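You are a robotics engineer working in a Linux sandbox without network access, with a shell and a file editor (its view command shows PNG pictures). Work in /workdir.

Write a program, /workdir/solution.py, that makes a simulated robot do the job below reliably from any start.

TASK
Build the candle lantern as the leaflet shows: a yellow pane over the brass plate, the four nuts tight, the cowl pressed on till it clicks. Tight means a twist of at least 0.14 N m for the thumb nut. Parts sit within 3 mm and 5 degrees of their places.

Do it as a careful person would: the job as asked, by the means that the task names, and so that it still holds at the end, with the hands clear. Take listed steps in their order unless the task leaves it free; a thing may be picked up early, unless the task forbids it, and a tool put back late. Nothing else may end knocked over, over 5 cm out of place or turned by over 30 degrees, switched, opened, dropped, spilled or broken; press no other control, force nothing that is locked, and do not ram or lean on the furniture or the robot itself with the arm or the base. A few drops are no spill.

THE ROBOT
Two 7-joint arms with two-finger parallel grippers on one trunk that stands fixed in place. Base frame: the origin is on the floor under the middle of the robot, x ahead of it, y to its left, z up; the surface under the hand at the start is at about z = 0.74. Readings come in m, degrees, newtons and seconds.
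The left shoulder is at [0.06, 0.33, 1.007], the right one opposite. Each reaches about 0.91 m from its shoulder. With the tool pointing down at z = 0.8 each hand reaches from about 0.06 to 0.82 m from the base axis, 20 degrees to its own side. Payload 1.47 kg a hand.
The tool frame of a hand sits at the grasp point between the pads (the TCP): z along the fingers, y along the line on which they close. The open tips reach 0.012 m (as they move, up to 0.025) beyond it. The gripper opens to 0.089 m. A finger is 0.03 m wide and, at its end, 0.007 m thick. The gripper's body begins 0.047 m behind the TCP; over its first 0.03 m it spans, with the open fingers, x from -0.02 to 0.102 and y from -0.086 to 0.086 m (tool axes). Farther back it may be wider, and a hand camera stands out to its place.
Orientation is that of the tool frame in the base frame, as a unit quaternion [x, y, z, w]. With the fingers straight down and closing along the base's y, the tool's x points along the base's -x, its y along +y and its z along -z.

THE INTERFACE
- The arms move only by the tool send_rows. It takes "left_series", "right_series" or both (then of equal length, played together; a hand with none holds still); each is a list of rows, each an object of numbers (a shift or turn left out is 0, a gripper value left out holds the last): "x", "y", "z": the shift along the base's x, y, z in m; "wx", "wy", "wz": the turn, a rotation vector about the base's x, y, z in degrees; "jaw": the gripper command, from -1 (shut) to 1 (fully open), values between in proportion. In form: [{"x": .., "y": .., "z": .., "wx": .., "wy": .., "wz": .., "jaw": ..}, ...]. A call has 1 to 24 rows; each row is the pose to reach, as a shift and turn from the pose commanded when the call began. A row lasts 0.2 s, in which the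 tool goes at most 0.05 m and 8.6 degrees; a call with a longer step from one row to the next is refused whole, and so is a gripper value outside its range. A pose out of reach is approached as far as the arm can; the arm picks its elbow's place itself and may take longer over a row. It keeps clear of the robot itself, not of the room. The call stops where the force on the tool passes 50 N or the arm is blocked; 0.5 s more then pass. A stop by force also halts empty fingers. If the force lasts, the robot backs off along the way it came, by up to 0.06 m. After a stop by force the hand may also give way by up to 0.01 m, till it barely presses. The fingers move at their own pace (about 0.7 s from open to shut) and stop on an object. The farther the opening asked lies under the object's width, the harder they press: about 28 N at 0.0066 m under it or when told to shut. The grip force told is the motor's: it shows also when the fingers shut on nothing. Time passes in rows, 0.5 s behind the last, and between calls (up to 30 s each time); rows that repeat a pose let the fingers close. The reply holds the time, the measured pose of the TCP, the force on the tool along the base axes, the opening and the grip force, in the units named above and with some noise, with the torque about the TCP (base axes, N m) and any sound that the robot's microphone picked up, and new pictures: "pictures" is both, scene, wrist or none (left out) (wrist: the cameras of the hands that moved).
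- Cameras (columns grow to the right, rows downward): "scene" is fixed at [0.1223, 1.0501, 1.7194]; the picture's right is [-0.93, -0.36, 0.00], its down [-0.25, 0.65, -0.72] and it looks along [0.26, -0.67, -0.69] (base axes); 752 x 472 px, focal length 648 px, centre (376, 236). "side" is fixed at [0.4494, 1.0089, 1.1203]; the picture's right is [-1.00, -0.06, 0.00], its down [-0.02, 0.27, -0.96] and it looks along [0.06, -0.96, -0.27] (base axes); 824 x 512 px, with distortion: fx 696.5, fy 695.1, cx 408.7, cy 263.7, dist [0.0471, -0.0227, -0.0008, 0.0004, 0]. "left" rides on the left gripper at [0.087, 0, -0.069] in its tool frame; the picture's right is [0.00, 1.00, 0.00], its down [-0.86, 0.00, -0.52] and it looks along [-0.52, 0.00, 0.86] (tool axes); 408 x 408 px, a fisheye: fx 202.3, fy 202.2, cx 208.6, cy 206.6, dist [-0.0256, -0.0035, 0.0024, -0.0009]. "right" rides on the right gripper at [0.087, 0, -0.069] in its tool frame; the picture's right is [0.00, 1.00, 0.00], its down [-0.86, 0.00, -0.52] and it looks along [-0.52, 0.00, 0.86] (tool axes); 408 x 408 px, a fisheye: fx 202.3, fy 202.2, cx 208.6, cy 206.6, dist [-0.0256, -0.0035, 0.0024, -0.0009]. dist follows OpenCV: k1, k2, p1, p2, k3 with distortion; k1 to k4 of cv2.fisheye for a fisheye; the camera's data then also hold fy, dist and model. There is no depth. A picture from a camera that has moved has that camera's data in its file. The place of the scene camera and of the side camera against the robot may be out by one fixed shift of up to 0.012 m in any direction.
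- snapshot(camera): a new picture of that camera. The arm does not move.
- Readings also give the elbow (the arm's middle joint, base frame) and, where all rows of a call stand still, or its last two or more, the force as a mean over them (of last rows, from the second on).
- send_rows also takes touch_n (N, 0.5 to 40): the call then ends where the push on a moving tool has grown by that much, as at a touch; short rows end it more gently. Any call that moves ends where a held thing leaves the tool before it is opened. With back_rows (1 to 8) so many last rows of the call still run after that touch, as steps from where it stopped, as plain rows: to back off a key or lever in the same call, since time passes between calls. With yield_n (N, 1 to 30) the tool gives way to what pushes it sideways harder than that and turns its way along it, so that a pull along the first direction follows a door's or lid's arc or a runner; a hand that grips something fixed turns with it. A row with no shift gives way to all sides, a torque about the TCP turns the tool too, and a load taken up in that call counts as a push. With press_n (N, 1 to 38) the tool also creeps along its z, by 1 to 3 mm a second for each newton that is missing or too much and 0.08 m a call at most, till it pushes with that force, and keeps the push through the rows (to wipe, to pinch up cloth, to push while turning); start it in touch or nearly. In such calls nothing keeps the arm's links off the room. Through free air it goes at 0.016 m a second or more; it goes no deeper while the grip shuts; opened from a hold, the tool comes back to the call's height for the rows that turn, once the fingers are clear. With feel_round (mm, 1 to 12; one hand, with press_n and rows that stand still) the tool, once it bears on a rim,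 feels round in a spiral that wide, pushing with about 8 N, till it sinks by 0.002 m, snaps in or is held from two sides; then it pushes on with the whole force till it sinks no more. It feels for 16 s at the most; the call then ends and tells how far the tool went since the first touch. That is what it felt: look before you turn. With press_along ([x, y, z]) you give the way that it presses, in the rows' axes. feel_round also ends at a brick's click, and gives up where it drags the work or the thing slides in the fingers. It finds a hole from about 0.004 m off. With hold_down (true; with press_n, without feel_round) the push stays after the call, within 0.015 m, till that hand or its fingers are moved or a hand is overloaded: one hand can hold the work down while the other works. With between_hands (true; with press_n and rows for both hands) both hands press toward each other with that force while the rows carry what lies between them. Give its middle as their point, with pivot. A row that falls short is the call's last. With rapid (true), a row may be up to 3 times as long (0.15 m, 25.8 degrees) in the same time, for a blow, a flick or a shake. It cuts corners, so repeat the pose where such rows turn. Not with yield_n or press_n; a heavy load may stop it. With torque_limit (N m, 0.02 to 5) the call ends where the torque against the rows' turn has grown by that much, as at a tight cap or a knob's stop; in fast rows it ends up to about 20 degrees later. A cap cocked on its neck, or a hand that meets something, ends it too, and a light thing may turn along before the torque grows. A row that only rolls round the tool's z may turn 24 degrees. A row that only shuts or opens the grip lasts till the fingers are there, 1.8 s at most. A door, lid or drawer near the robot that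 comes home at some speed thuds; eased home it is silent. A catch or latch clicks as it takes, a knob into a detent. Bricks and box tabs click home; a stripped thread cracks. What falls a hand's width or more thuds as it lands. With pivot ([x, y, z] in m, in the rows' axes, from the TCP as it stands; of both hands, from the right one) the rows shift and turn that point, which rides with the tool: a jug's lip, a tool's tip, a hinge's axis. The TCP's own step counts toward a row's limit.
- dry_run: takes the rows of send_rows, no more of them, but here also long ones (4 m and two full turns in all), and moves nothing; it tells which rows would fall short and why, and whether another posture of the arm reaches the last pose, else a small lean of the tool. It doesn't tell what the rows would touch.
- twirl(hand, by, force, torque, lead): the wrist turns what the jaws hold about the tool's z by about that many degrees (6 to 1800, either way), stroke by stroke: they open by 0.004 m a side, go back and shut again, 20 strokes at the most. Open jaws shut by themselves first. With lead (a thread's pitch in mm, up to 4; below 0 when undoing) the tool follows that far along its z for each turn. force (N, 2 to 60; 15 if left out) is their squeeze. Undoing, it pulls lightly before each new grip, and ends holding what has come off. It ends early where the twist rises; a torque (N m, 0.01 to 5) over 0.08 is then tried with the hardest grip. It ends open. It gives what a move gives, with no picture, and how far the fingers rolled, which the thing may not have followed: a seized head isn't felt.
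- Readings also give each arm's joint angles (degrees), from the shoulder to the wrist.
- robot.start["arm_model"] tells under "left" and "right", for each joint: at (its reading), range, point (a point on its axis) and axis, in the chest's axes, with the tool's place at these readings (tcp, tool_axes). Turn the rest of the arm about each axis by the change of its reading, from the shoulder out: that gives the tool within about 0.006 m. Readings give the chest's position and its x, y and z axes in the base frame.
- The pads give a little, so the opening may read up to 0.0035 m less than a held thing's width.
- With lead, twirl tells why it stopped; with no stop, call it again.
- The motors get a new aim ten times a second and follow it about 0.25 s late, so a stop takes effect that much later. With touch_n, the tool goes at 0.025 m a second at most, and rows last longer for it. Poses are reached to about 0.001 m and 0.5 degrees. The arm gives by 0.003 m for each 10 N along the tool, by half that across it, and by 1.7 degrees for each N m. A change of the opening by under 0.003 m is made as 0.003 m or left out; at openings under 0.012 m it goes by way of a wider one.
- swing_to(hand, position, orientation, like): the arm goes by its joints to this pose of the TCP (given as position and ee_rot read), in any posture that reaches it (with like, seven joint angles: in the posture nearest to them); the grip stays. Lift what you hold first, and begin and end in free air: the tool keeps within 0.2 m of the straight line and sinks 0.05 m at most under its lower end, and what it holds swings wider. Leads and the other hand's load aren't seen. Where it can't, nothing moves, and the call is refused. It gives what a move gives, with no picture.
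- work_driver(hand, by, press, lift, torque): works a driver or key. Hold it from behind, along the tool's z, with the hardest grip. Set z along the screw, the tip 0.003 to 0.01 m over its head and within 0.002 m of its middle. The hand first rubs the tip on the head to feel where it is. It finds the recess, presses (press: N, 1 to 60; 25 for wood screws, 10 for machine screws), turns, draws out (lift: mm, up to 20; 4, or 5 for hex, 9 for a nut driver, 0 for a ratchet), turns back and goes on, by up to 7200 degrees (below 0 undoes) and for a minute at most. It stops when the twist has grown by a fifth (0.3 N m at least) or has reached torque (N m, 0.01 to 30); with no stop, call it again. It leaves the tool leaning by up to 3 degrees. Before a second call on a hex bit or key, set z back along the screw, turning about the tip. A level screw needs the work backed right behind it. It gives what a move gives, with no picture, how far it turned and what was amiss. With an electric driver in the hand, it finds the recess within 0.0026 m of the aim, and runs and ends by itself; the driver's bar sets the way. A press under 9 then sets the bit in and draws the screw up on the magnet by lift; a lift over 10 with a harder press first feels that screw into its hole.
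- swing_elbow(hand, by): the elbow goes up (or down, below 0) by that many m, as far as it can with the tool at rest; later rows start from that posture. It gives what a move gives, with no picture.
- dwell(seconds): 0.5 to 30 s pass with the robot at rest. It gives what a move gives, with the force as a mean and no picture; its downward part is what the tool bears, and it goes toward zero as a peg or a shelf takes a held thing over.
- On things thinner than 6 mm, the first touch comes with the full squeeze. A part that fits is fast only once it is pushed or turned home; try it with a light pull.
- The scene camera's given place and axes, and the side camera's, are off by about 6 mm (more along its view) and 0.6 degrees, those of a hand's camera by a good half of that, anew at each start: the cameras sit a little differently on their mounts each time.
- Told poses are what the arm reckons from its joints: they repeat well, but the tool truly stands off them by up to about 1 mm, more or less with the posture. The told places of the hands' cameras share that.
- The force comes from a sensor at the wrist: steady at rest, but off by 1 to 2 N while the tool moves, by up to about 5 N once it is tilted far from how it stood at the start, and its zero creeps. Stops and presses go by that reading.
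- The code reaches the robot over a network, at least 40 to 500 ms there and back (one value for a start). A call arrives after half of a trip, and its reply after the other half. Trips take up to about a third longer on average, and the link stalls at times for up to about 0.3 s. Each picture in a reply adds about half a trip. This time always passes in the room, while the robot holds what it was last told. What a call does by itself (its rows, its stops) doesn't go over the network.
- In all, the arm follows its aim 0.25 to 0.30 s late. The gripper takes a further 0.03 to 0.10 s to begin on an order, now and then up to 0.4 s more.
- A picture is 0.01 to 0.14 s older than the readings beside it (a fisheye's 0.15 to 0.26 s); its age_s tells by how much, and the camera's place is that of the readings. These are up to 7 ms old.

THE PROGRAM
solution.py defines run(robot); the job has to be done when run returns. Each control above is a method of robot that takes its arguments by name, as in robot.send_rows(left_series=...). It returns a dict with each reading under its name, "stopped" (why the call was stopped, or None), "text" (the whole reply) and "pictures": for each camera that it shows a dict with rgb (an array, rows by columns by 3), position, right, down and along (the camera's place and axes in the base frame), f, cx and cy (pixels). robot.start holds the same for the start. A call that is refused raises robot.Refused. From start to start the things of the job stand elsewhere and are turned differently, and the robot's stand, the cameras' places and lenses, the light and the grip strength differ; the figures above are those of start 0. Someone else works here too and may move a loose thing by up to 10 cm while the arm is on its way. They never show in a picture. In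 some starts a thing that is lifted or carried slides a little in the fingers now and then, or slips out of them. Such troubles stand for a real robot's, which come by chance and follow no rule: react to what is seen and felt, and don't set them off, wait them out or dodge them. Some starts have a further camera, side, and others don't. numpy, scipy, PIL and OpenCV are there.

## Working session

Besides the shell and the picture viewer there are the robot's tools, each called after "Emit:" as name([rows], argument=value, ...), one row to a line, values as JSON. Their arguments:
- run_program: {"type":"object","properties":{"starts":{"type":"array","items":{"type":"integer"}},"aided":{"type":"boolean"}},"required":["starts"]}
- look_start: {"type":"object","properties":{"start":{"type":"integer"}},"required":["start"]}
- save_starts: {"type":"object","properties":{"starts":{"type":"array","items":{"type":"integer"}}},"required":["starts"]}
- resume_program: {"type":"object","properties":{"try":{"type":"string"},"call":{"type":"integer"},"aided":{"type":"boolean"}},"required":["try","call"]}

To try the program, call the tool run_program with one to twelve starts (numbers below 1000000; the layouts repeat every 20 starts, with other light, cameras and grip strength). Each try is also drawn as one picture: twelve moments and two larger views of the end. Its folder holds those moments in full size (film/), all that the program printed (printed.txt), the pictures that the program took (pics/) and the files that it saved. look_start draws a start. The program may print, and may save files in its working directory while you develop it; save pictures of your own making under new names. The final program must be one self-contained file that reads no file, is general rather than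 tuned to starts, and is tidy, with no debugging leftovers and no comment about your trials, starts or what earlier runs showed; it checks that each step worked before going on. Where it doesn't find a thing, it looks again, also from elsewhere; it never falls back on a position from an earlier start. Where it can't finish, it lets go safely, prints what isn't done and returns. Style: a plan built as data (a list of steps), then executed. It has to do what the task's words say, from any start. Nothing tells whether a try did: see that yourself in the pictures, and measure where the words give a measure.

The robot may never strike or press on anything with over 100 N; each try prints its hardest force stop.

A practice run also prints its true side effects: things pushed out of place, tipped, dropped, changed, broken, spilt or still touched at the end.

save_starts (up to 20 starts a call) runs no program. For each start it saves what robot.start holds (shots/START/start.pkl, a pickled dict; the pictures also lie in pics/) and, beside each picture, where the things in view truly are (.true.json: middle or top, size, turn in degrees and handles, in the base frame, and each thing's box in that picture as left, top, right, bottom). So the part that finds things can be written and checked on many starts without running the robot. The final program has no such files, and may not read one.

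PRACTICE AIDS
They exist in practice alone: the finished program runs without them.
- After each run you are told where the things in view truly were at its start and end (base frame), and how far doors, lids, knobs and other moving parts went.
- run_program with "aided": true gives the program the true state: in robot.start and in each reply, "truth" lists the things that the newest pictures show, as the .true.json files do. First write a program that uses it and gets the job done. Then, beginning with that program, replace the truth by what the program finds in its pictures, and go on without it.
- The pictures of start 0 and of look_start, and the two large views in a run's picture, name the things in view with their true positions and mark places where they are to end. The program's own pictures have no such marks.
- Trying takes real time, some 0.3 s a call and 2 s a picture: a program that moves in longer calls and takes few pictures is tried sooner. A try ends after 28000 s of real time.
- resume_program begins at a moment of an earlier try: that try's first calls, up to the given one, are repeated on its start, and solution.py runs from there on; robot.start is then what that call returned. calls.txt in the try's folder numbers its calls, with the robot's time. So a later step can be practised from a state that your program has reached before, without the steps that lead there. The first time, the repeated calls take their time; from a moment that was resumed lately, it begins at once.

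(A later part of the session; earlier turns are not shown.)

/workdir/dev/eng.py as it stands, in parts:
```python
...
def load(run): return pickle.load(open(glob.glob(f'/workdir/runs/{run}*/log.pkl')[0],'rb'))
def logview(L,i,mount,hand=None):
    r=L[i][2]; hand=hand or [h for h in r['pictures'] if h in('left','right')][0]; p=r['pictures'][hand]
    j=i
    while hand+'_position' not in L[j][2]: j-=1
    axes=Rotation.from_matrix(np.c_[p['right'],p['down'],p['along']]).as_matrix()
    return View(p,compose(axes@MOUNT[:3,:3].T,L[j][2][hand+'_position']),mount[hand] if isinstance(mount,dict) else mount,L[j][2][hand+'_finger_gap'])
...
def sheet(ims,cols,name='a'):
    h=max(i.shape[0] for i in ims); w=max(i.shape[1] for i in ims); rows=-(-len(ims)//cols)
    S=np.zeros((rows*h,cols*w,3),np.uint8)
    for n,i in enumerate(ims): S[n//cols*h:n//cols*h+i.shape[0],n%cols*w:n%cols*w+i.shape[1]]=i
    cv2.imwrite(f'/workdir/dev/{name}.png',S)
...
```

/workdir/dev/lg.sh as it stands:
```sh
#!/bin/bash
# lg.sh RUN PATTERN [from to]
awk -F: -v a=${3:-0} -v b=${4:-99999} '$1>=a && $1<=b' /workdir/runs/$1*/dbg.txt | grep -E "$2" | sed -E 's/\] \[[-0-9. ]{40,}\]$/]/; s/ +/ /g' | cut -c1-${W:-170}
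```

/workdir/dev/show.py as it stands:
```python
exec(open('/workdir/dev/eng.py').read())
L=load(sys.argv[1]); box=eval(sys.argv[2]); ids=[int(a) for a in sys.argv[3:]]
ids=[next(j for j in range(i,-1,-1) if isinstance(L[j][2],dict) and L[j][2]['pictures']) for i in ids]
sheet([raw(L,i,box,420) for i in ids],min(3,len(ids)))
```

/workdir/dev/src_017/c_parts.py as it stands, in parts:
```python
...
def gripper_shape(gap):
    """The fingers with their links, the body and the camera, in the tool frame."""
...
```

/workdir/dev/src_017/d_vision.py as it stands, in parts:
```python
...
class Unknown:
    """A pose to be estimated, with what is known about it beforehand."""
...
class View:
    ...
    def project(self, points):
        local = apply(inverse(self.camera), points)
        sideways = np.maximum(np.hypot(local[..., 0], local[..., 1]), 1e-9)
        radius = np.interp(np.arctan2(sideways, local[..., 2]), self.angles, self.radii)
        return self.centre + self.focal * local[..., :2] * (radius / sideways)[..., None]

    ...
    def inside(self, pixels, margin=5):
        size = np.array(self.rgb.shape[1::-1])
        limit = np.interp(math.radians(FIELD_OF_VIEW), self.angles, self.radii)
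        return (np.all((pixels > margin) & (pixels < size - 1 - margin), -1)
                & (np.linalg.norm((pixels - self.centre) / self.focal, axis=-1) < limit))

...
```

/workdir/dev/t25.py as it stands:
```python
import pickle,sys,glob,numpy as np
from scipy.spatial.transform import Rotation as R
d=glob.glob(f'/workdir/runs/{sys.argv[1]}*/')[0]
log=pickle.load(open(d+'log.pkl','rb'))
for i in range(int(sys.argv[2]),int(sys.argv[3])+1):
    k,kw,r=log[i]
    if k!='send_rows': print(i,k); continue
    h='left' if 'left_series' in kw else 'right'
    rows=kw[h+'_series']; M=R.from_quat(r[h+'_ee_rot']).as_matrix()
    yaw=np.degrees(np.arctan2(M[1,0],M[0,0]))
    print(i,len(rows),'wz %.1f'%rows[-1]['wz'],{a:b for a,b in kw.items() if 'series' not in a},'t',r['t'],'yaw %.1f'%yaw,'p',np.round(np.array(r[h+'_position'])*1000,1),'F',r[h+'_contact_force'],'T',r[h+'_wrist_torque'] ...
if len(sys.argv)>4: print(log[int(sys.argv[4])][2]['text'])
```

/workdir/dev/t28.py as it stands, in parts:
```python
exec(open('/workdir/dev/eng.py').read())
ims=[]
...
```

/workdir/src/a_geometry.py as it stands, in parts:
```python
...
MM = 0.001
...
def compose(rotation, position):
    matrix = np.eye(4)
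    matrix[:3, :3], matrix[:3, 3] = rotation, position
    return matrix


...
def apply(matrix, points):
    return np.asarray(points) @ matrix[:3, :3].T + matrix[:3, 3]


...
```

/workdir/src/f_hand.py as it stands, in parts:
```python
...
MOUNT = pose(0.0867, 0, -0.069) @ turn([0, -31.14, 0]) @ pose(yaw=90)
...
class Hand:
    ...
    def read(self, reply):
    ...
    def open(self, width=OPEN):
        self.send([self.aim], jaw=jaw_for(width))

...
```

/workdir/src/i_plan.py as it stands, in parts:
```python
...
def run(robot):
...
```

```bash
cd /workdir && cat src/a_geometry.py src/b_shapes.py src/d_vision.py src/e_finder.py
```

```text
import contextlib
import functools
import itertools
import math
from dataclasses import dataclass, field

import cv2
import numpy as np
from scipy import ndimage
from scipy.spatial.transform import Rotation

# ---------------------------------------------------------------------------
# Poses: 4 x 4 matrices, lengths in metres, angles in degrees
# ---------------------------------------------------------------------------

MM = 0.001
UP = np.array([0.0, 0.0, 1.0])
FLIP = np.diag([-1.0, 1.0, -1.0, 1.0])


def pose(x=0.0, y=0.0, z=0.0, yaw=0.0):
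    c, s = math.cos(math.radians(yaw)), math.sin(math.radians(yaw))
    return np.array([[c, -s, 0, x], [s, c, 0, y], [0, 0, 1, z], [0, 0, 0, 1.0]])


def downward(x, y, z, yaw):
    """A tool pose with the fingers straight down; at yaw 0 the camera is on the robot's side."""
    return pose(x, y, z, yaw) @ FLIP


def compose(rotation, position):
    matrix = np.eye(4)
    matrix[:3, :3], matrix[:3, 3] = rotation, position
    return matrix


def turn(vector):
    """The pose that only turns, by a rotation vector in degrees."""
    return compose(Rotation.from_rotvec(vector, degrees=True).as_matrix(), 0.0)


def inverse(matrix):
    return np.linalg.inv(matrix)


def apply(matrix, points):
    return np.asarray(points) @ matrix[:3, :3].T + matrix[:3, 3]


def shifted(matrix, x=0.0, y=0.0, z=0.0):
    return pose(x, y, z) @ matrix


def at_height(matrix, z):
    return shifted(matrix, z=z - matrix[2, 3])


def yaw_of(matrix):
    return math.degrees(math.atan2(-matrix[0, 1], matrix[1, 1]))


def tilt_of(matrix):
    return math.degrees(math.acos(min(1.0, max(-1.0, matrix[2, 2]))))


def wrap(angle, period=360.0):
    return (angle + period / 2) % period - period / 2


def difference(goal, start):
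    """Shift and rotation vector (degrees), in base axes, that lead from start to goal."""
    rotation = Rotation.from_matrix(goal[:3, :3] @ start[:3, :3].T)
    return goal[:3, 3] - start[:3, 3], rotation.as_rotvec(degrees=True)


def nudged(matrix, step):
    """The pose after a step (shift, rotation vector in radians) along its own axes."""
    return matrix @ compose(Rotation.from_rotvec(step[3:]).as_matrix(), step[:3])


def offset_from(reference, matrix):
    """The inverse of nudged."""
    local = inverse(reference) @ matrix
    return np.r_[local[:3, 3], Rotation.from_matrix(local[:3, :3]).as_rotvec()]


def unit(vectors):
    return vectors / np.maximum(np.linalg.norm(vectors, axis=-1, keepdims=True), 1e-12)


def apart(a, b):
    """The distance between two poses, seen from above."""
    return float(np.linalg.norm(a[:2, 3] - b[:2, 3]))


# ---------------------------------------------------------------------------
# Shapes: convex solids (for hiding and clearance) and the edges that a camera sees
# ---------------------------------------------------------------------------

TABLE, WOOD, BRASS, TIN, WAX, COPPER, BLACK, YELLOW, TEAL, HOLE, PALE, THREAD, GREY, PAPER, ROBOT = range(15)


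def rectangle(half_x, half_y, x=0.0, y=0.0):
    return np.array([[x + half_x, y + half_y], [x - half_x, y + half_y],
                     [x - half_x, y - half_y], [x + half_x, y - half_y]])


def polygon(radius, x=0.0, y=0.0, sides=20):
    angles = np.arange(sides) * 2 * np.pi / sides
    return np.c_[x + radius * np.cos(angles), y + radius * np.sin(angles)]


class Shape:
    """A rigid thing in its own frame, whose origin is the middle of its foot."""

    def __init__(self):
        self.solids, self.lines, self.rings, self.drums = [], [], [], []

    def solid(self, material, low, z0, z1, high=None, smooth=False):
        """A convex solid between the outline low at z0 and the outline high at z1."""
        a = np.c_[low, np.full(len(low), z0)]
        b = np.c_[low if high is None else high, np.full(len(low), z1)]
        sides = unit(np.cross(np.roll(a, -1, 0) - a, b - a))
        normals = np.vstack([UP, -UP, sides])
        offsets = np.r_[z1, -z0, (sides * a).sum(1)]
        faces = np.round((normals + 1) * 2) @ [1, 5, 25]
        if smooth:
            faces[2:] = 125
        corners = np.vstack([a, b])
        middle = corners.mean(0)
        radius = np.linalg.norm(corners - middle, axis=1).max()
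        self.solids.append((material, normals, offsets, faces, middle, radius, corners))
        return self

    def outline(self, points, z):
        loop = np.c_[points, np.full(len(points), z)]
        self.lines += list(zip(loop, np.roll(loop, -1, 0)))
        return self

    def cage(self, low, z0, z1, high=None):
        high = low if high is None else high
        self.lines += [(np.r_[a, z0], np.r_[b, z1]) for a, b in zip(low, high)]
        return self.outline(low, z0).outline(high, z1)

    def block(self, material, low, z0, z1, high=None):
        return self.solid(material, low, z0, z1, high).cage(low, z0, z1, high)

    def ring(self, radius, z, x=0.0, y=0.0):
        self.rings.append((x, y, z, radius))
        return self

    def drum(self, material, radius, z0, z1, x=0.0, y=0.0, rims=True):
        self.solid(material, polygon(radius, x, y, 24 if radius > 5 * MM else 10), z0, z1, smooth=True)
        self.drums.append((x, y, z0, z1, radius))
        return self.ring(radius, z0, x, y).ring(radius, z1, x, y) if rims else self

    def add(self, other, place):
        """Take in another shape, which stands upright at place."""
        rotation, shift = place[:3, :3], place[:3, 3]
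        for material, normals, offsets, faces, middle, radius, corners in other.solids:
            normals = normals @ rotation.T
            self.solids.append((material, normals, offsets + normals @ shift, faces,
                                apply(place, middle), radius, apply(place, corners)))
        self.lines += [(apply(place, a), apply(place, b)) for a, b in other.lines]
        self.rings += [(*apply(place, ring[:3]), ring[3]) for ring in other.rings]
        self.drums += [(*apply(place, (x, y, z0)), z1 + shift[2], radius) for x, y, z0, z1, radius in other.drums]
        return self

    def distance(self, points):
        """Roughly how far points are outside the shape."""
        return np.min([(points @ normals.T - offsets).max(1) for _, normals, offsets, *_ in self.solids], 0)

    def corners(self):
        return np.vstack([solid[6] for solid in self.solids])

    def edge_points(self, eye, step):
        """Points along all edges for a camera at eye, their directions, and the edge that each is on."""
        lines = list(self.lines)
        for x, y, z0, z1, radius in self.drums:
            distance = math.hypot(eye[0] - x, eye[1] - y)
            if distance > 1.2 * radius:
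                for sign in (1, -1):
                    angle = math.atan2(eye[1] - y, eye[0] - x) + sign * math.acos(radius / distance)
                    foot = [x + radius * math.cos(angle), y + radius * math.sin(angle)]
                    lines.append((np.r_[foot, z0], np.r_[foot, z1]))
        points, directions = [], []
        for a, b in lines:
            count = max(1, round(math.dist(a, b) / step))
            points.append(a + np.outer((np.arange(count) + 0.5) / count, b - a))
            directions.append(np.tile(unit(b - a), (count, 1)))
        for x, y, z, radius in self.rings:
            count = 6 * max(2, round(radius / step))
            for spokes in np.split(np.c_[polygon(1.0, sides=count), np.zeros(count)], 6):
                points.append([x, y, z] + radius * spokes)
                directions.append(np.cross(UP, spokes))
        labels = np.repeat(np.arange(len(points)), [len(edge) for edge in points])
        return np.vstack(points), np.vstack(directions), labels


def cast(scene, eye, rays):
    """Distance, material and face of what each ray meets first; scene lists (shape, pose)."""
    depth = np.full(len(rays), np.inf)
    material = np.full(len(rays), TABLE)
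    face = np.zeros(len(rays))
    for shape, place in scene:
        origin, local = apply(inverse(place), eye), rays @ place[:3, :3]
        for kind, normals, offsets, faces, middle, radius, _ in shape.solids:
            to_middle = middle - origin
            along = local @ to_middle
            near = np.flatnonzero((to_middle @ to_middle - along ** 2 < radius ** 2) & (along > -radius))
            if not len(near):
                continue
            slope = local[near] @ normals.T
            slope[np.abs(slope) < 1e-9] = 1e-9
            reach = (offsets - normals @ origin) / slope
            entries = np.where(slope < 0, reach, -np.inf)
            entry = entries.max(1)
            hit = (entry < np.where(slope > 0, reach, np.inf).min(1)) & (entry > 0) & (entry < depth[near])
            index = near[hit]
            depth[index], material[index], face[index] = entry[hit], kind, faces[entries[hit].argmax(1)]
    return depth, material, face


# ---------------------------------------------------------------------------
# Pictures of the hand cameras, and fitting shapes to their edges
# ---------------------------------------------------------------------------

COLOURS = np.array([[205, 165, 115], [100, 68, 50], [165, 125, 30], [205, 200, 190], [185, 45, 40],
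                    [190, 100, 55], [50, 52, 55], [200, 150, 22], [45, 115, 120], [35, 22, 12],
                    [185, 160, 110], [205, 175, 70], [150, 146, 140], [225, 222, 215], [40, 38, 36]], float)
TONES = {   # the ranges of hue, saturation and brightness that a material shows
    TABLE: ((27, 38), (0.28, 0.56), (0.42, 1.1)), WOOD: ((10, 28.5), (0.18, 0.85), (0.1, 0.6)),
    BRASS: ((35.5, 66), (0.5, 1.1), (0.35, 2)), YELLOW: ((33, 50), (0.56, 1.1), (0.35, 2)),
    COPPER: ((14, 27), (0.58, 1.1), (0.46, 2)), WAX: ((-15, 13), (0.48, 1.1), (0.25, 2)),
    TEAL: ((55, 200), (0.09, 1.1), (0.2, 0.8)), GREY: ((-90, 270), (-1, 0.27), (0.33, 2)),
    BLACK: ((-90, 270), (-1, 0.36), (-1, 0.36)), PAPER: ((-90, 270), (-1, 0.2), (0.55, 2))}
TONE_BLUR = (3.0, 0.06, 0.06)
TABLE_AREA = ((0.2, -0.52), (0.82, 0.62))
FIELD_OF_VIEW = 63.0
POINT_NOISE, EDGE_NOISE = 0.35, 0.2     # pixels: of each point, and shared by the points of one edge


class Unknown:
    """A pose to be estimated, with what is known about it beforehand."""

    def __init__(self, value, shift, angle):
        self.value = value.copy()
        self.expect(shift, angle)

    def expect(self, shift, angle, axes=np.eye(4)):
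        """Take the present value as the prior, with spreads (m, degrees) along axes given in its own frame."""
        spread = np.r_[np.broadcast_to(shift, 3), np.radians(np.broadcast_to(angle, 3))]
        axes = np.kron(np.eye(2), axes[:3, :3])
        self.prior, self.weight = self.value.copy(), axes @ np.diag(spread ** -2.0) @ axes.T


class Body(Unknown):
    """A shape that rests in the base frame or, if held, in the tool frame."""

    def __init__(self, shape, value, shift, angle, held=False):
        super().__init__(value, shift, angle)
        self.shape, self.held = shape, held
        self.support, self.count = 0.0, 0

    def place(self, view):
        return view.tool @ view.slack.value @ self.value if self.held else self.value


class View:
    """One picture of a hand camera, with the tool's pose and the camera's mount on it."""

    def __init__(self, picture, tool, mount, gap, load=()):
        self.rgb = np.array(picture["rgb"], np.float32)
        self.tool, self.mount, self.gap, self.load, self.tones = tool, mount, gap, list(load), {}
        self.slack = Unknown(np.eye(4), 0.4 * MM, 0.08)
        self.focal = np.array([picture["f"], picture.get("fy", picture["f"])])
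        self.centre = np.array([picture["cx"], picture["cy"]])
        self.angles = np.linspace(0, 1.6, 3201)
        self.radii = self.angles * (1 + sum(k * self.angles ** (2 * i + 2) for i, k in enumerate(picture["dist"])))
        self.rgb *= self.balance()

    def balance(self):
        """The gain for each colour that gives the table its usual colour."""
        pixels = np.mgrid[8:self.rgb.shape[1]:6, 8:self.rgb.shape[0]:6].reshape(2, -1).T
        rays = self.rays(pixels)
        spots = self.eye + rays * ((TABLE_HEIGHT - self.eye[2]) / np.minimum(rays[:, 2], -1e-3))[:, None]
        red, green, blue = (self.rgb[pixels[:, 1], pixels[:, 0]] + 1.0).T
        wood = (self.inside(pixels) & np.all((spots[:, :2] > TABLE_AREA[0]) & (spots[:, :2] < TABLE_AREA[1]), 1)
                & (abs(green / red - 0.8) < 0.11) & (abs(blue / red - 0.54) < 0.2) & (red > 90))
        if wood.sum() < 30:
            return 1.0
        wood &= red >= np.median(red[wood])
        return COLOURS[TABLE] / np.median(np.c_[red, green, blue][wood], 0)

    @property
    def camera(self):
        return self.tool @ self.slack.value @ self.mount.value

    @property
    def eye(self):
        return self.camera[:3, 3]

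    def project(self, points):
        local = apply(inverse(self.camera), points)
        sideways = np.maximum(np.hypot(local[..., 0], local[..., 1]), 1e-9)
        radius = np.interp(np.arctan2(sideways, local[..., 2]), self.angles, self.radii)
        return self.centre + self.focal * local[..., :2] * (radius / sideways)[..., None]

    def rays(self, pixels):
        flat = (pixels - self.centre) / self.focal
        radius = np.maximum(np.linalg.norm(flat, axis=-1, keepdims=True), 1e-9)
        angle = np.interp(radius, self.radii, self.angles)
        return np.concatenate([flat / radius * np.sin(angle), np.cos(angle)], -1) @ self.camera[:3, :3].T

    def inside(self, pixels, margin=5):
        size = np.array(self.rgb.shape[1::-1])
        limit = np.interp(math.radians(FIELD_OF_VIEW), self.angles, self.radii)
        return (np.all((pixels > margin) & (pixels < size - 1 - margin), -1)
                & (np.linalg.norm((pixels - self.centre) / self.focal, axis=-1) < limit))

    def colours(self, pixels, image=None, order=cv2.INTER_CUBIC):
        """The picture's values at pixels, an array of rows by columns by 2."""
        image = self.rgb if image is None else image
        return cv2.remap(image, np.ascontiguousarray(pixels, np.float32), None, order)

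    def tone(self, material):
        """A picture of how well each pixel's colour suits the material, from 0 to 1."""
        if material not in self.tones:
            hsv = cv2.cvtColor(np.maximum(self.rgb, 1.0) / 255, cv2.COLOR_RGB2HSV)
            hsv[..., 0] = wrap(hsv[..., 0] - 90) + 90
            low, high = np.transpose(TONES[material])
            self.tones[material] = np.clip(0.5 + np.minimum(hsv - low, high - hsv) / TONE_BLUR, 0, 1).min(2).astype(np.float32)
        return self.tones[material]

    def clear(self):
        """A picture that is 1 where the camera looks past the gripper and its load."""
        height, width = self.rgb.shape[:2]
        pixels = np.mgrid[1.5:width:4, 1.5:height:4].T
        depth = cast([self.gripper(), *self.load], self.eye, self.rays(pixels.reshape(-1, 2)))[0]
        free = self.inside(pixels) & np.isinf(depth).reshape(pixels.shape[:2])
        return cv2.resize(free.astype(np.float32), (width, height))
< truncated lines 343-387 >
...)

    def measure(self, reach):
        """Look up to reach pixels across each edge point for the edge in the picture."""
        _, pixels, self.normals = self.locate()
        offsets = np.arange(-reach - 0.5, reach + 0.51, 0.5)
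        strength = self.strengths(pixels, self.normals, offsets)
        inner = strength[:, 1:-1]
        peaks = (inner >= strength[:, :-2]) & (inner > strength[:, 2:])
        rating = peaks * inner * np.exp(-0.5 * (offsets[1:-1] / reach) ** 2)
        best, rows = rating.argmax(1) + 1, np.arange(len(pixels))
        before, peak, after = (strength[rows, best + i] for i in (-1, 0, 1))
        fine = np.clip(0.5 * (after - before) / np.maximum(2 * peak - before - after, 1e-6), -0.5, 0.5)
        self.found = pixels + (offsets[best] + 0.5 * fine)[:, None] * self.normals
        clarity = np.clip((peak - 5.0) / 25.0, 0.0, 1.0) * (rating.max(1) > 0)
        self.trust = clarity * np.where(self.border, 1.0, 0.3)

    def linearise(self):
        """The misfits (px), and how they change with a step of the body, the tool and the mount."""
        view = self.view
        world = apply(self.body.place(view), self.points)
        pixels = view.project(world)
        misfit = ((self.found - pixels) * self.normals).sum(1)
        slope = np.stack([((view.project(world + 1e-5 * axis) - pixels) * self.normals).sum(1) * 1e5
                          for axis in np.eye(3)], 1)

        def through(frame):
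            local = slope @ frame[:3, :3]
            return np.c_[local, np.cross(apply(inverse(frame), world), local)]

        terms = [(self.body, through(self.body.place(view))), (view.mount, -through(view.camera))]
        if not self.body.held:
            terms.append((view.slack, -through(view.tool @ view.slack.value)))
        return misfit, terms


def edges_of(view, bodies, others=()):
    scene = [(body.shape, body.place(view)) for body in bodies] + list(others) + [view.gripper()]
    return [edges for edges in (Edges(view, body, scene) for body in bodies) if len(edges.points)]


def likeness(view, body, others):
    """The body's edges that the picture shows just where they would be, less those that it does not."""
    edges = Edges(view, body, [(body.shape, body.place(view)), view.gripper(), *others])
    if not len(edges.points):
        return 0.0
    _, pixels, normals = edges.locate()
    strength = edges.strengths(pixels, normals, np.array([-0.7, 0.0, 0.7])).max(1)
    return float(edges.weight @ (np.clip((strength - 3.0) / 20.0, 0.0, 1.0) - 0.4)) * EDGE_NOISE ** 2


def fit(sights, extra=(), others=(), reaches=(4.0, 2.5, 1.5, 1.0)):
    """Move the bodies of sights, a list of (view, bodies), and the extra unknowns to fit the pictures.

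    Returns the covariance of each unknown. Each body is told which share of its edges was found.
    """
    bodies = list(dict.fromkeys(body for _, seen in sights for body in seen))
    unknowns = bodies + list(extra)
    slot = {unknown: slice(6 * i, 6 * i + 6) for i, unknown in enumerate(unknowns)}
    for reach in reaches:
        groups = [edges for view, seen in sights for edges in edges_of(view, seen, others)]
        for edges in groups:
            edges.measure(reach)
        for scale in (0.7 * reach, 0.45 * reach, 0.35 * reach):
            matrix, pull = np.zeros((6 * len(unknowns),) * 2), np.zeros(6 * len(unknowns))
            for unknown, where in slot.items():
                matrix[where, where] = unknown.weight
                pull[where] = -unknown.weight @ offset_from(unknown.prior, unknown.value)
            for edges in groups:
                misfit, terms = edges.linearise()
                weight = edges.weight * edges.trust / (1 + (misfit / scale) ** 2)
                terms = [(slot[unknown], jacobian) for unknown, jacobian in terms if unknown in slot]
                for where, jacobian in terms:
                    pull[where] += jacobian.T @ (weight * misfit)
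                    for where_too, jacobian_too in terms:
                        matrix[where, where_too] += jacobian.T @ (weight[:, None] * jacobian_too)
            step = np.linalg.solve(matrix, pull)
            for unknown, where in slot.items():
                unknown.value = nudged(unknown.value, step[where])
    for body in bodies:
        found = [((np.abs(edges.linearise()[0]) < 0.8) & (edges.trust > 0.15))[edges.border]
                 for edges in groups if edges.body is body]
        found = np.concatenate(found + [np.zeros(0)])
        body.count, body.support = len(found), float(found.sum() / max(len(found), 1))
    covariance = np.linalg.inv(matrix)
    return {unknown: covariance[where, where] for unknown, where in slot.items()}



# ---------------------------------------------------------------------------
# Finding parts anywhere on the table
# ---------------------------------------------------------------------------

CELL = 2.5 * MM
SEARCH_AREA, LEAFLET_AREA = ((0.14, -0.58), (0.92, 0.68)), ((0.45, -0.5), (1.0, 0.65))
LEVEL = (0.1, 0.1)
LIKELY, SURE = 0.2, 0.55     # agreement of a fitted part with the pictures


class Part(Body):
    def __init__(self, kind, value):
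        super().__init__(kind.shape, value, MM, 1.0)
        self.kind, self.rating = kind, 0.0
        self.grasp = None       # its pose in the tool frame as it was picked up
        self.seat = None        # its pose in the base's frame, once it is on the lantern
        self.fast = False       # screwed tight or clicked home
        self.cloud = kind.shape.edge_points(np.zeros(3), 4 * MM)[0]

    def rest(self, shift, yaw, sink=0.2 * MM):
        """Expect it where it is thought to rest, within these spreads."""
        self.expect((shift, shift, sink), (*LEVEL, yaw if self.kind.period else 0.01), inverse(self.value))

    @property
    def top(self):
        return apply(self.value, self.shape.corners())[:, 2].max()

    @property
    def middle(self):
        return apply(self.value, (0, 0, self.kind.level))

    def overlaps(self, parts):
        gaps = (a.shape.distance(apply(inverse(a.value) @ b.value, b.cloud))
                for other in parts if other.kind not in RACKS for a, b in ((self, other), (other, self)))
        return any(gap.min() < -2 * MM or np.mean(gap < 6 * MM) > 0.35 for gap in gaps)


def scene_of(parts):
    return [(part.shape, part.value) for part in parts]


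def evidence(views, material, area, level):
    """A grid over the area, and how sure the views are that at this level a cell lies in a thing of this material."""
    (x0, y0), (x1, y1) = area
    cells = np.moveaxis(np.mgrid[x0:x1:CELL, y0:y1:CELL], 0, -1)
    points, total, weights = np.dstack([cells, np.full(cells.shape[:2], level)]), 0.0, 1e-3
    for view in views:
        pixels = view.project(points)
        weight = view.colours(pixels, view.clear, cv2.INTER_LINEAR) * (0.3 / np.linalg.norm(points - view.eye, axis=-1)) ** 2
        total += weight * view.colours(pixels, view.tone(material) - 2.0 * view.tone(TABLE), cv2.INTER_LINEAR)
        weights += weight
    return cells, np.clip(total / (weights + 0.05), 0.0, 1.0).astype(np.float32)


def find_leaflet(views):
    """The leaflet, by the near edge of the largest white patch; as a list that is empty if there is none."""
    cells, layer = evidence(views, PAPER, LEAFLET_AREA, TABLE_HEIGHT + LEAFLET.level)
    white = layer > 0.25
    labels = ndimage.label(ndimage.binary_dilation(white, iterations=3))[0] * white
    patch = cells[labels == 1 + np.bincount(labels.ravel(), minlength=2)[1:].argmax()]
    if len(patch) * CELL ** 2 < 0.005:
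        return []
    edges = []
    for yaw in range(-40, 41):
        back, along = (patch @ pose(yaw=yaw)[:2, :2]).T
        along = along[back < back.min() + 0.03]
        edges.append((np.sum(back < back.min() + 0.01), pose(yaw=yaw) @ pose(back.min(), (along.min() + along.max()) / 2, TABLE_HEIGHT)))
    return [Part(LEAFLET, max(edges, key=lambda edge: edge[0])[1])]


def stencil(shape, place, level):
    """Weights that favour the shape's section at a level, and count against its surroundings."""
    radius = math.ceil(np.hypot(*apply(place, shape.corners())[:, :2].T).max() / CELL) + 5
    cells = np.mgrid[-radius:radius + 1, -radius:radius + 1].reshape(2, -1).T * CELL
    inner = shape.distance(apply(inverse(place), np.c_[cells, np.full(len(cells), level)])).reshape(2 * radius + 1, -1) < MM
    rim = ndimage.binary_dilation(inner, iterations=4) & ~ndimage.binary_dilation(inner)
    return (inner / inner.sum() - rim / rim.sum()).astype(np.float32)


def candidates(views, kind, attitude, area):
    """Scores and poses, the best first, for a part of this kind that rests as attitude says."""
    level = apply(attitude, (0, 0, kind.level))[2]
    cells, layer = evidence(views, kind.colour, area, level)
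    period = 360 if 1 < tilt_of(attitude) < 179 else 90 if kind is POST else kind.period or 1
    yaws = np.arange(-period / 2, period / 2, min(6.0, 0.3 / np.abs(kind.shape.corners()[:, :2]).max()))
    best, best_yaw = np.zeros_like(layer), np.zeros_like(layer)
    for yaw in yaws:
        score = cv2.filter2D(layer, -1, stencil(kind.shape, pose(yaw=yaw) @ attitude, level), borderType=cv2.BORDER_CONSTANT)
        best, best_yaw = np.maximum(best, score), np.where(score > best, yaw, best_yaw)
    found = []
    while best.max() > 0.12 and len(found) < 40:
        cell = np.unravel_index(best.argmax(), best.shape)
        found.append((float(best[cell]), pose(*cells[cell], 0, best_yaw[cell]) @ attitude))
        best[np.linalg.norm(cells - cells[cell], axis=-1) < 16 * MM] = 0
    return found


def pixels_over(view, points, counts=(30, 30)):
    """A grid of pixels, so many columns and rows, over the picture of points."""
    lines = [np.linspace(values.min(), values.max(), count) for values, count in zip(view.project(points).T, counts)]
    return np.stack(np.meshgrid(*lines), -1).reshape(-1, 2)


def tones_on(view, part, others, pixels):
    """How well those of pixels that should show the part's colour do so."""
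    rays = view.rays(pixels)
    depth, material, _ = cast([(part.shape, part.place(view))], view.eye, rays)
    seen = view.inside(pixels) & (material == part.kind.colour) & (depth < cast([view.gripper(), *others], view.eye, rays)[0])
    return view.colours(pixels[None], view.tone(part.kind.colour), cv2.INTER_LINEAR)[0, seen]


def cover(views, part, others):
    """The share of the pixels where the part should be that have its colour."""
    tones = [tones_on(view, part, others, pixels_over(view, apply(part.place(view), part.shape.corners()))) for view in views]
    return float(np.concatenate([np.zeros(1), *tones]).mean())


def best_views(views, part, count=4):
    """The nearest of the views that show the part's place."""
    showing = [view for view in views if view.colours(view.project(part.middle)[None, None], view.clear)[0, 0] > 0.5]
    return sorted(showing, key=lambda view: math.dist(view.eye, part.middle))[:count]


def polish(views, part, others, spread=5 * MM):
    """Fit a roughly placed part to the pictures; returns how well it agrees with them, from 0 to 1."""
    views, start, results = best_views(views, part), part.value, []
    starts = [start]
    if part.kind is POST and tilt_of(start) < 1:    # it may stand in its rack or beside it
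        starts = [at_height(start @ pose(yaw=yaw), TABLE_HEIGHT + z) for yaw in (0, 30, -30) for z in (POST.stand, 0.0)]
    for part.value in starts:
        part.rest(spread, 15)
        fit([(view, [part]) for view in views], (), others, (6.0, 4.0, 2.5, 1.5))
        results.append((part.support, part.value))
    part.support, part.value = max(results, key=lambda result: result[0])
    return part.support * cover(views, part, others)


def recognise(views, kind, known, count, attitudes, area=SEARCH_AREA):
    """Up to count parts of this kind that the views show, apart from the known ones."""
    others, found, doubtful = scene_of(known), [], []
    places = [candidate for attitude in attitudes for candidate in candidates(views, kind, attitude, area)]
    for score, place in sorted(places, key=lambda candidate: -candidate[0]):
        part = Part(kind, place)
        if len(found) < count and len(doubtful) < 8 and not part.overlaps(known + found):
            part.rating = polish(views, part, others) * min(1.0, score / 0.5)
            (found if part.rating > SURE and not part.overlaps(known + found) else doubtful).append(part)
    for part in sorted(doubtful, key=lambda part: -part.rating):
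        if len(found) < count and part.rating > LIKELY and not part.overlaps(known + found):
            found.append(part)
    dbg("recognise", kind.name, *[f"{p.rating:.2f}{'' if p in found else 'x'}" for p in dict.fromkeys(found + doubtful)])
    return found


def marks(views, part, others, patch, normal):
    """How far the middle of a patch stands out from its two flanks, on the sides towards +x, +y, -x and -y.

    The patch has rows of three points on the +x side. Also returns how well each side was seen.
    """
    contrasts, weights = np.zeros((2, 4, len(views)))
    for side, (index, view) in itertools.product(range(4), enumerate(views)):
        face = part.value @ pose(yaw=SIDES[side])
        points = apply(face, patch)
        pixels, rays = view.project(points), (points - view.eye).reshape(-1, 3)
        distance = np.linalg.norm(rays, axis=1)
        seen = cast([view.gripper(), *others], view.eye, unit(rays))[0] > distance
        seen = (seen.reshape(-1, 3) & view.inside(pixels)).all(1)
        facing = -unit(rays[1]) @ face[:3, :3] @ normal
        if facing > 0.15 and seen.any():
            light = np.log(view.colours(pixels)[seen].sum(2).clip(1))
            contrasts[side, index] = np.median(np.median(np.c_[light[:, 1:2] - light[:, ::2], np.zeros(len(light))], 1))
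            weights[side, index] = seen.mean() * facing ** 2 * (0.3 / distance.mean()) ** 4
    return contrasts, weights


def groove_scores(views, post, others):
    """For each quarter turn of the post, how strongly the pictures show its grooves there."""
    flanks = (-5.5 * MM, 0, 5.5 * MM)
    patches = [([[(9.5 * MM, y, z * MM) for y in flanks] for z in range(20, 86, 8)], (1, 0, 0)),
               ([[(7.5 * MM, y, POST_LENGTH) for y in flanks]], UP)]
    contrasts, weights = np.concatenate([marks(views, post, others, *patch) for patch in patches], 2)
    sides = ((np.minimum(np.abs(contrasts), 0.25) - 0.06) * weights).sum(1)
    return sides + np.roll(sides, -1)


def plate_scores(views, base, others):
    """For each side of the base, how strongly the pictures show the brass plate there (below 0: not there)."""
    patch = [[(HALF + MM, (y + flank) * MM, z * MM) for flank in (-32, 0, 32)] for y in (-10, 0, 10) for z in (6, 9)]
    contrasts, weights = marks(views, base, [*others, (base.shape, base.value)], patch, (1, 0, 0))
    return ((np.clip(contrasts, 0, 0.4) - 0.15) * weights).sum(1)
```

```bash
cd /workdir && python dev/t25.py 018_start61 1082 1094 | cut -c1-220; W=190 bash dev/lg.sh 018_start61 "confirm|probe|lantern" 1084 1100; python dev/show.py 018_start61 None 1047 1092 233 284 332 349; sed -n 115,165p src/d_vision.py
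```

```text
1082 3 wz 0.0 {} t 2345.8 yaw -34.6 p [609.9  90.  931.7] F [0.9, -0.8, 0.3] T [0.12, 0.15, 0.04] 0.0352 27.8 
1083 3 wz 0.0 {} t 2347.4 yaw -34.7 p [610.1  90.1 931.5] F [0.7, -0.4, 0.3] T [0.06, 0.11, 0.04] 0.0352 26.9 
1084 18 wz 0.0 {'touch_n': 3.0} t 2351.4 yaw -34.6 p [610.6  90.1 918.9] F [0.7, -0.4, 1.6] T [0.09, 0.14, 0.05] 0.0352 27.4 stopped in row 15 
1085 18 wz 0.0 {'touch_n': 25.0} t 2355.9 yaw -34.7 p [610.8  89.4 917.4] F [-5.5, 3.2, 20.8] T [0.17, 0.24, 0.01] 0.0348 27.6 
1086 3 wz -0.0 {} t 2357.4 yaw -34.7 p [610.8  89.4 917.4] F [-1.6, 1.1, 11.9] T [0.11, 0.05, 0.01] 0.0348 27.6 
1087 3 wz -0.0 {} t 2358.9 yaw -34.7 p [610.6  89.5 917.4] F [1.7, -1.0, 3.2] T [0.09, -0.08, 0.01] 0.0348 26.7 
1088 3 wz 0.0 {} t 2360.5 yaw -34.7 p [610.   90.6 921. ] F [1.0, -0.6, -0.9] T [0.09, 0.15, 0.04] 0.0348 27.4 
1089 2 wz 0.0 {} t 2361.8 yaw -34.7 p [610.9  88.5 924.1] F [0.9, -0.5, -0.8] T [0.08, 0.14, 0.04] 0.0348 26.9 
1090 1 wz 0.0 {} t 2363.1 yaw -34.7 p [610.9  88.7 924.1] F [1.1, -0.2, 0.4] T [0.04, 0.17, 0.03] 0.0456 0.1 
1091 3 wz 0.0 {} t 2364.7 yaw -34.7 p [611.2  88.8 967.5] F [1.1, -0.6, 0.7] T [0.09, 0.17, 0.03] 0.0456 0.1 
1092 2 wz -0.0 {} t 2366.2 yaw -34.7 p [588.1  55.5 967.9] F [1.0, -0.7, 0.5] T [0.12, 0.15, 0.04] 0.0456 0.1 
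1093 snapshot
1094 15 wz 34.7 {} t 2371.3 yaw -0.1 p [ 279.8  499.2 1050.1] F [1.0, -0.6, 0.4] T [0.09, 0.16, 0.04] 0.0456 0.1 
1093: lantern [base [609.79 90.42 740.05] yaw 100.26 n [ 0.03 -0.07] sup 0.95/79] 0.69
1093: confirm [cowl [609.17 91.57 887.93] yaw 40.26 n [ 0.03 -0.07] sup 0.73/75] 0.9 [ 0.33 1.46 0.38 0. 0. -0. ]
1093: probe cowl 0 2.669 0.8667 75
1093: probe cowl 3 2.794 0.8533 75
1093: probe cowl 6 2.911 0.8533 75
        """A picture that is 1 where the camera looks past the gripper and its load."""
        height, width = self.rgb.shape[:2]
        pixels = np.mgrid[1.5:width:4, 1.5:height:4].T
        depth = cast([self.gripper(), *self.load], self.eye, self.rays(pixels.reshape(-1, 2)))[0]
        free = self.inside(pixels) & np.isinf(depth).reshape(pixels.shape[:2])
        return cv2.resize(free.astype(np.float32), (width, height))

    def gripper(self):
        return gripper_shape(self.gap), self.tool @ self.slack.value


class Edges:
    """The edge points of one body that one view shows, with the step in colour expected there."""

    def __init__(self, view, body, scene):
        self.view, self.body = view, body
        place, eye = body.place(view), view.eye
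        step = 2.0 * math.dist(eye, apply(place, body.shape.corners().mean(0))) / view.focal[0]
        self.points, self.directions, labels = body.shape.edge_points(apply(inverse(place), eye), step)
        world, pixels, normals = self.locate()
        distance = np.linalg.norm(world - eye, axis=1)
        seen = view.inside(pixels) & (cast(scene, eye, (world - eye) / distance[:, None])[0] > distance - 1.2 * MM)
        probes = pixels[seen, None] + np.array([-2.2, -0.5, 0.5, 2.2])[:, None] * normals[seen, None]
        _, material, face = cast(scene, eye, view.rays(probes.reshape(-1, 2)))
        material, face = material.reshape(-1, 4), (face + 200 * material).reshape(-1, 4)
        plain = (material[:, 0] == material[:, 1]) & (material[:, 2] == material[:, 3])
        border = material[:, 1] != material[:, 2]
        crease = (face[:, 0] == face[:, 1]) & (face[:, 2] == face[:, 3]) & (face[:, 1] != face[:, 2])
        keep = plain & (border | crease) & (material != ROBOT).all(1)
        self.points, self.directions = self.points[seen][keep], self.directions[seen][keep]
        self.border = border[keep]
        labels = labels[seen][keep]
        self.weight = 1.0 / (POINT_NOISE ** 2 + EDGE_NOISE ** 2 * np.bincount(labels)[labels])
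        self.materials = material[keep, 1:3]

    def locate(self):
        place = self.body.place(self.view)
        world = apply(place, self.points)
        pixels = self.view.project(world)
        along = unit(self.view.project(world + 1e-4 * self.directions @ place[:3, :3].T) - pixels)
        return world, pixels, np.c_[-along[:, 1], along[:, 0]]

    def strengths(self, pixels, normals, offsets):
        """How much the picture looks like the expected edge at these offsets (px) across it."""
        line = pixels[:, None] + offsets[:, None] * normals[:, None]
        rise = self.view.colours(line + 0.6 * normals[:, None]) - self.view.colours(line - 0.6 * normals[:, None])
        size = np.linalg.norm(rise, axis=2)
        before, after = (np.where((material == TABLE)[:, None, None], self.view.colours(line + side * normals[:, None]),
                                  COLOURS[material][:, None]) for material, side in zip(self.materials.T, (-2.0, 2.0)))
        agreeing = (rise * unit(after - before)).sum(2)
        return np.where(self.border[:, None], 0.7 * np.maximum(agreeing, 0.0) + 0.3 * size, size)
```

View /workdir/dev/a.png

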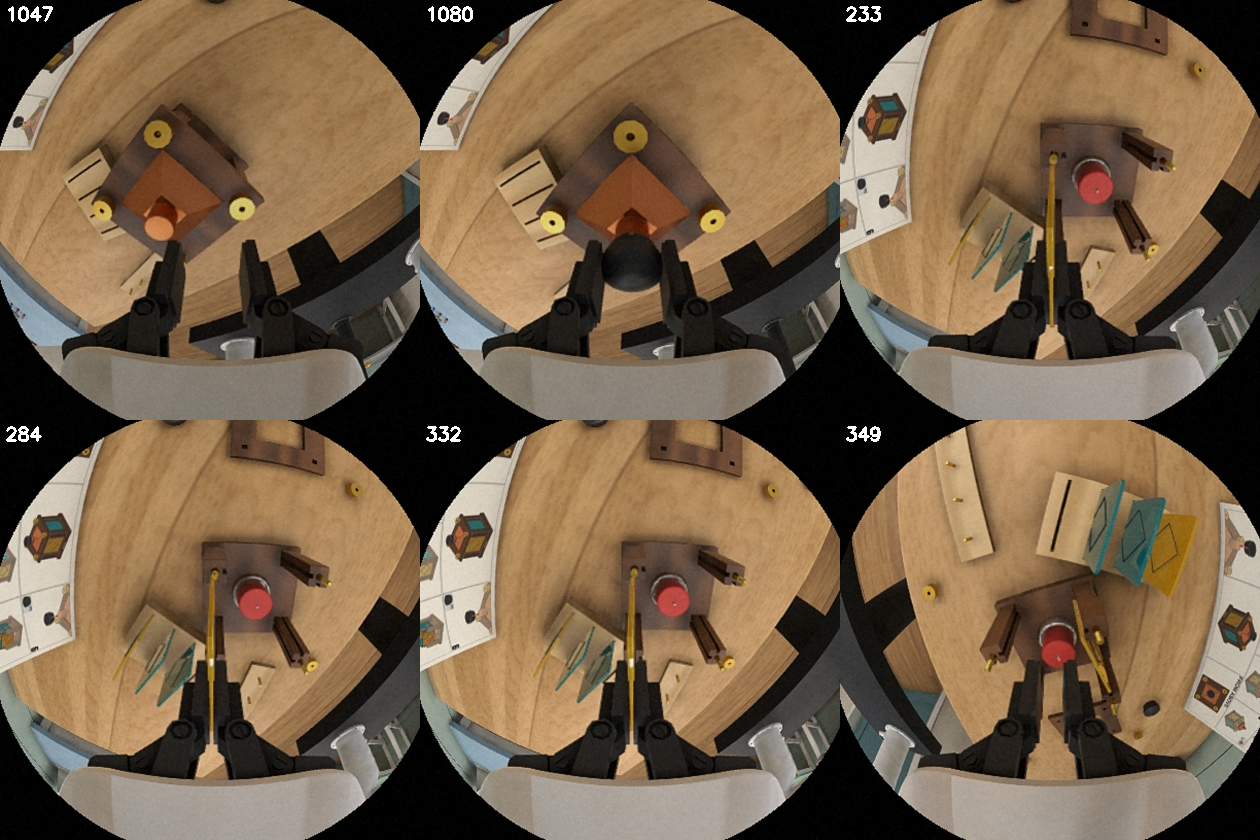

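```bash
cd /workdir && cat > dev/crop.py <<'EOF'
"""crop.py RUN x y z radius_m calls...: crops of pictures round a world point"""
exec(open('/workdir/dev/eng.py').read())
def crops(run,p,r,ids,size=300):
    L=load(run); M={h:Unknown(MOUNT,4*MM,0.4) for h in('left','right')}; out=[]
    for i in ids:
        if L[i][0]!='snapshot': continue
        v=logview(L,i,M); c=v.project(np.array(p)); R=int(r/np.linalg.norm(v.eye-p)*202)+4
        if not v.inside(c): continue
        im=cv2.getRectSubPix(v.rgb[:,:,::-1].copy(),(2*R,2*R),tuple(c)).clip(0,255).astype(np.uint8)
        im=cv2.resize(im,(size,size),interpolation=cv2.INTER_CUBIC); cv2.putText(im,f'{run[-2:]}/{i}',(5,20),0,0.6,(255,255,255),2); out.append(im)
    return out
EOF
python - <<'EOF'
exec(open('/workdir/dev/crop.py').read())
ims=crops('018_start64',(0.647,-0.258,0.747),0.03,range(749,764))[:4]+crops('018_start64',(0.62,0.15,0.86),0.04,range(770,800))[-4:]
ims+=crops('018_start50',(0.632,0.152,0.76),0.12,range(36,53))[:4]+crops('018_start58',(0.466,0.22,0.75),0.09,range(247,262))[:4]
sheet(ims,4)
EOF
```

```text
(no output)
```

View /workdir/dev/a.png

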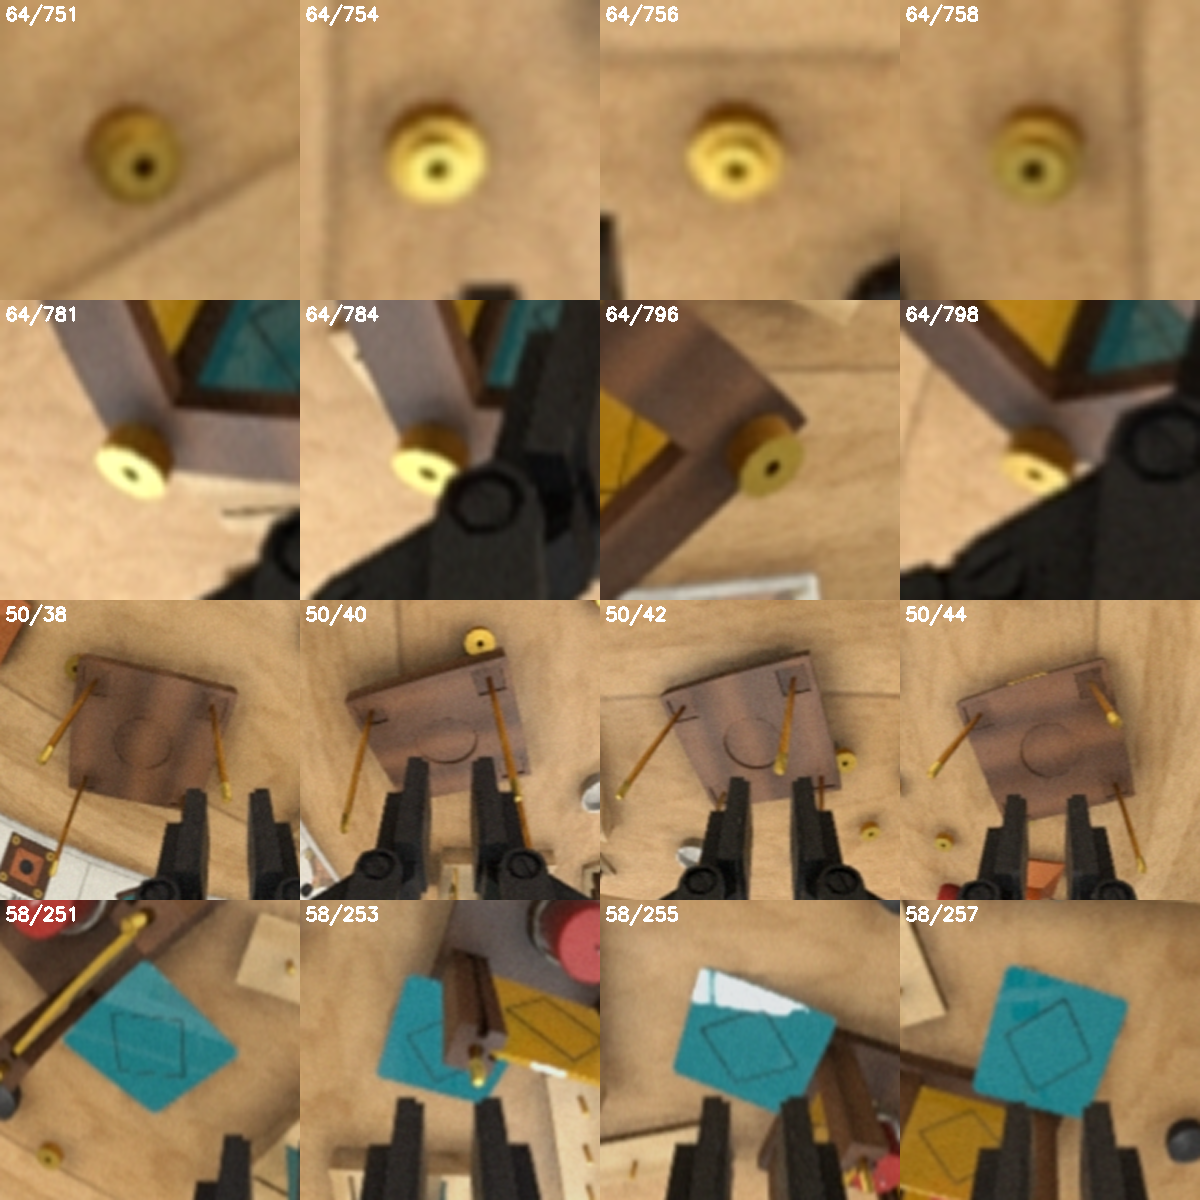

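```bash
cd /workdir && python - <<'EOF'
exec(open('/workdir/dev/eng.py').read())
st=pickle.load(open('shots/0/start.pkl','rb'))
ims=[]
for cam in ('side','scene'):
    p=st['pictures'][cam]; im=np.array(p['rgb'])[:,:,::-1].copy(); k=2; im=cv2.resize(im,None,fx=k,fy=k)
    R=np.c_[p['right'],p['down'],p['along']]
    for h in('left','right'):
        T=compose(Rotation.from_quat(st[h+'_ee_rot']).as_matrix(),st[h+'_position'])
        for s in gripper_shape(0.089).solids:
            c=(apply(T,s[6])-p['position'])@R; px=(c[:,:2]/c[:,2:]*p['f']+[p['cx'],p['cy']])*k
            cv2.polylines(im,[cv2.convexHull(px.astype(np.int32))],True,(0,255,0),1)
    ims.append(im[:520,500:1400] if cam=='side' else im[:520,200:1100])
sheet(ims,1)
print(st['arm_model']['left'])
EOF
```

```text
{'at': [-42.05, -32.66, 26.7, 125.46, 13.86, 84.53, 159.45], 'range': [[-175.0, 175.0], [-116.0, 118.0], [-175.0, 175.0], [-3.0, 181.0], [-175.0, 175.0], [-95.0, 178.0], [-175.0, 175.0]], 'point': [[0.06, 0.33, 0.0], [0.06, 0.33, 0.0], [-0.0574, 0.2241, 0.2467], [-0.0123, 0.233, 0.272], [0.3204, 0.3371, 0.314], [0.3204, 0.3371, 0.314], [0.3915, 0.3641, 0.217]], 'axis': [[0.0, 0.0, -1.0], [-0.6698, 0.7426, 0.0], [0.4008, 0.3615, -0.8419], [-0.3175, 0.9167, 0.2425], [-0.9325, -0.3483, 0.0956], [-0.3495, 0.9369, 0.0041], [0.0018, -0.0037, 1.0]], 'slides': [False, False, False, False, False, False, False], 'tcp': [0.3912, 0.3646, 0.0672], 'tool_axes': [[-1.0, 0.0016, 0.0018], [0.0016, 1.0, 0.0037], [-0.0018, 0.0037, -1.0]]}
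```

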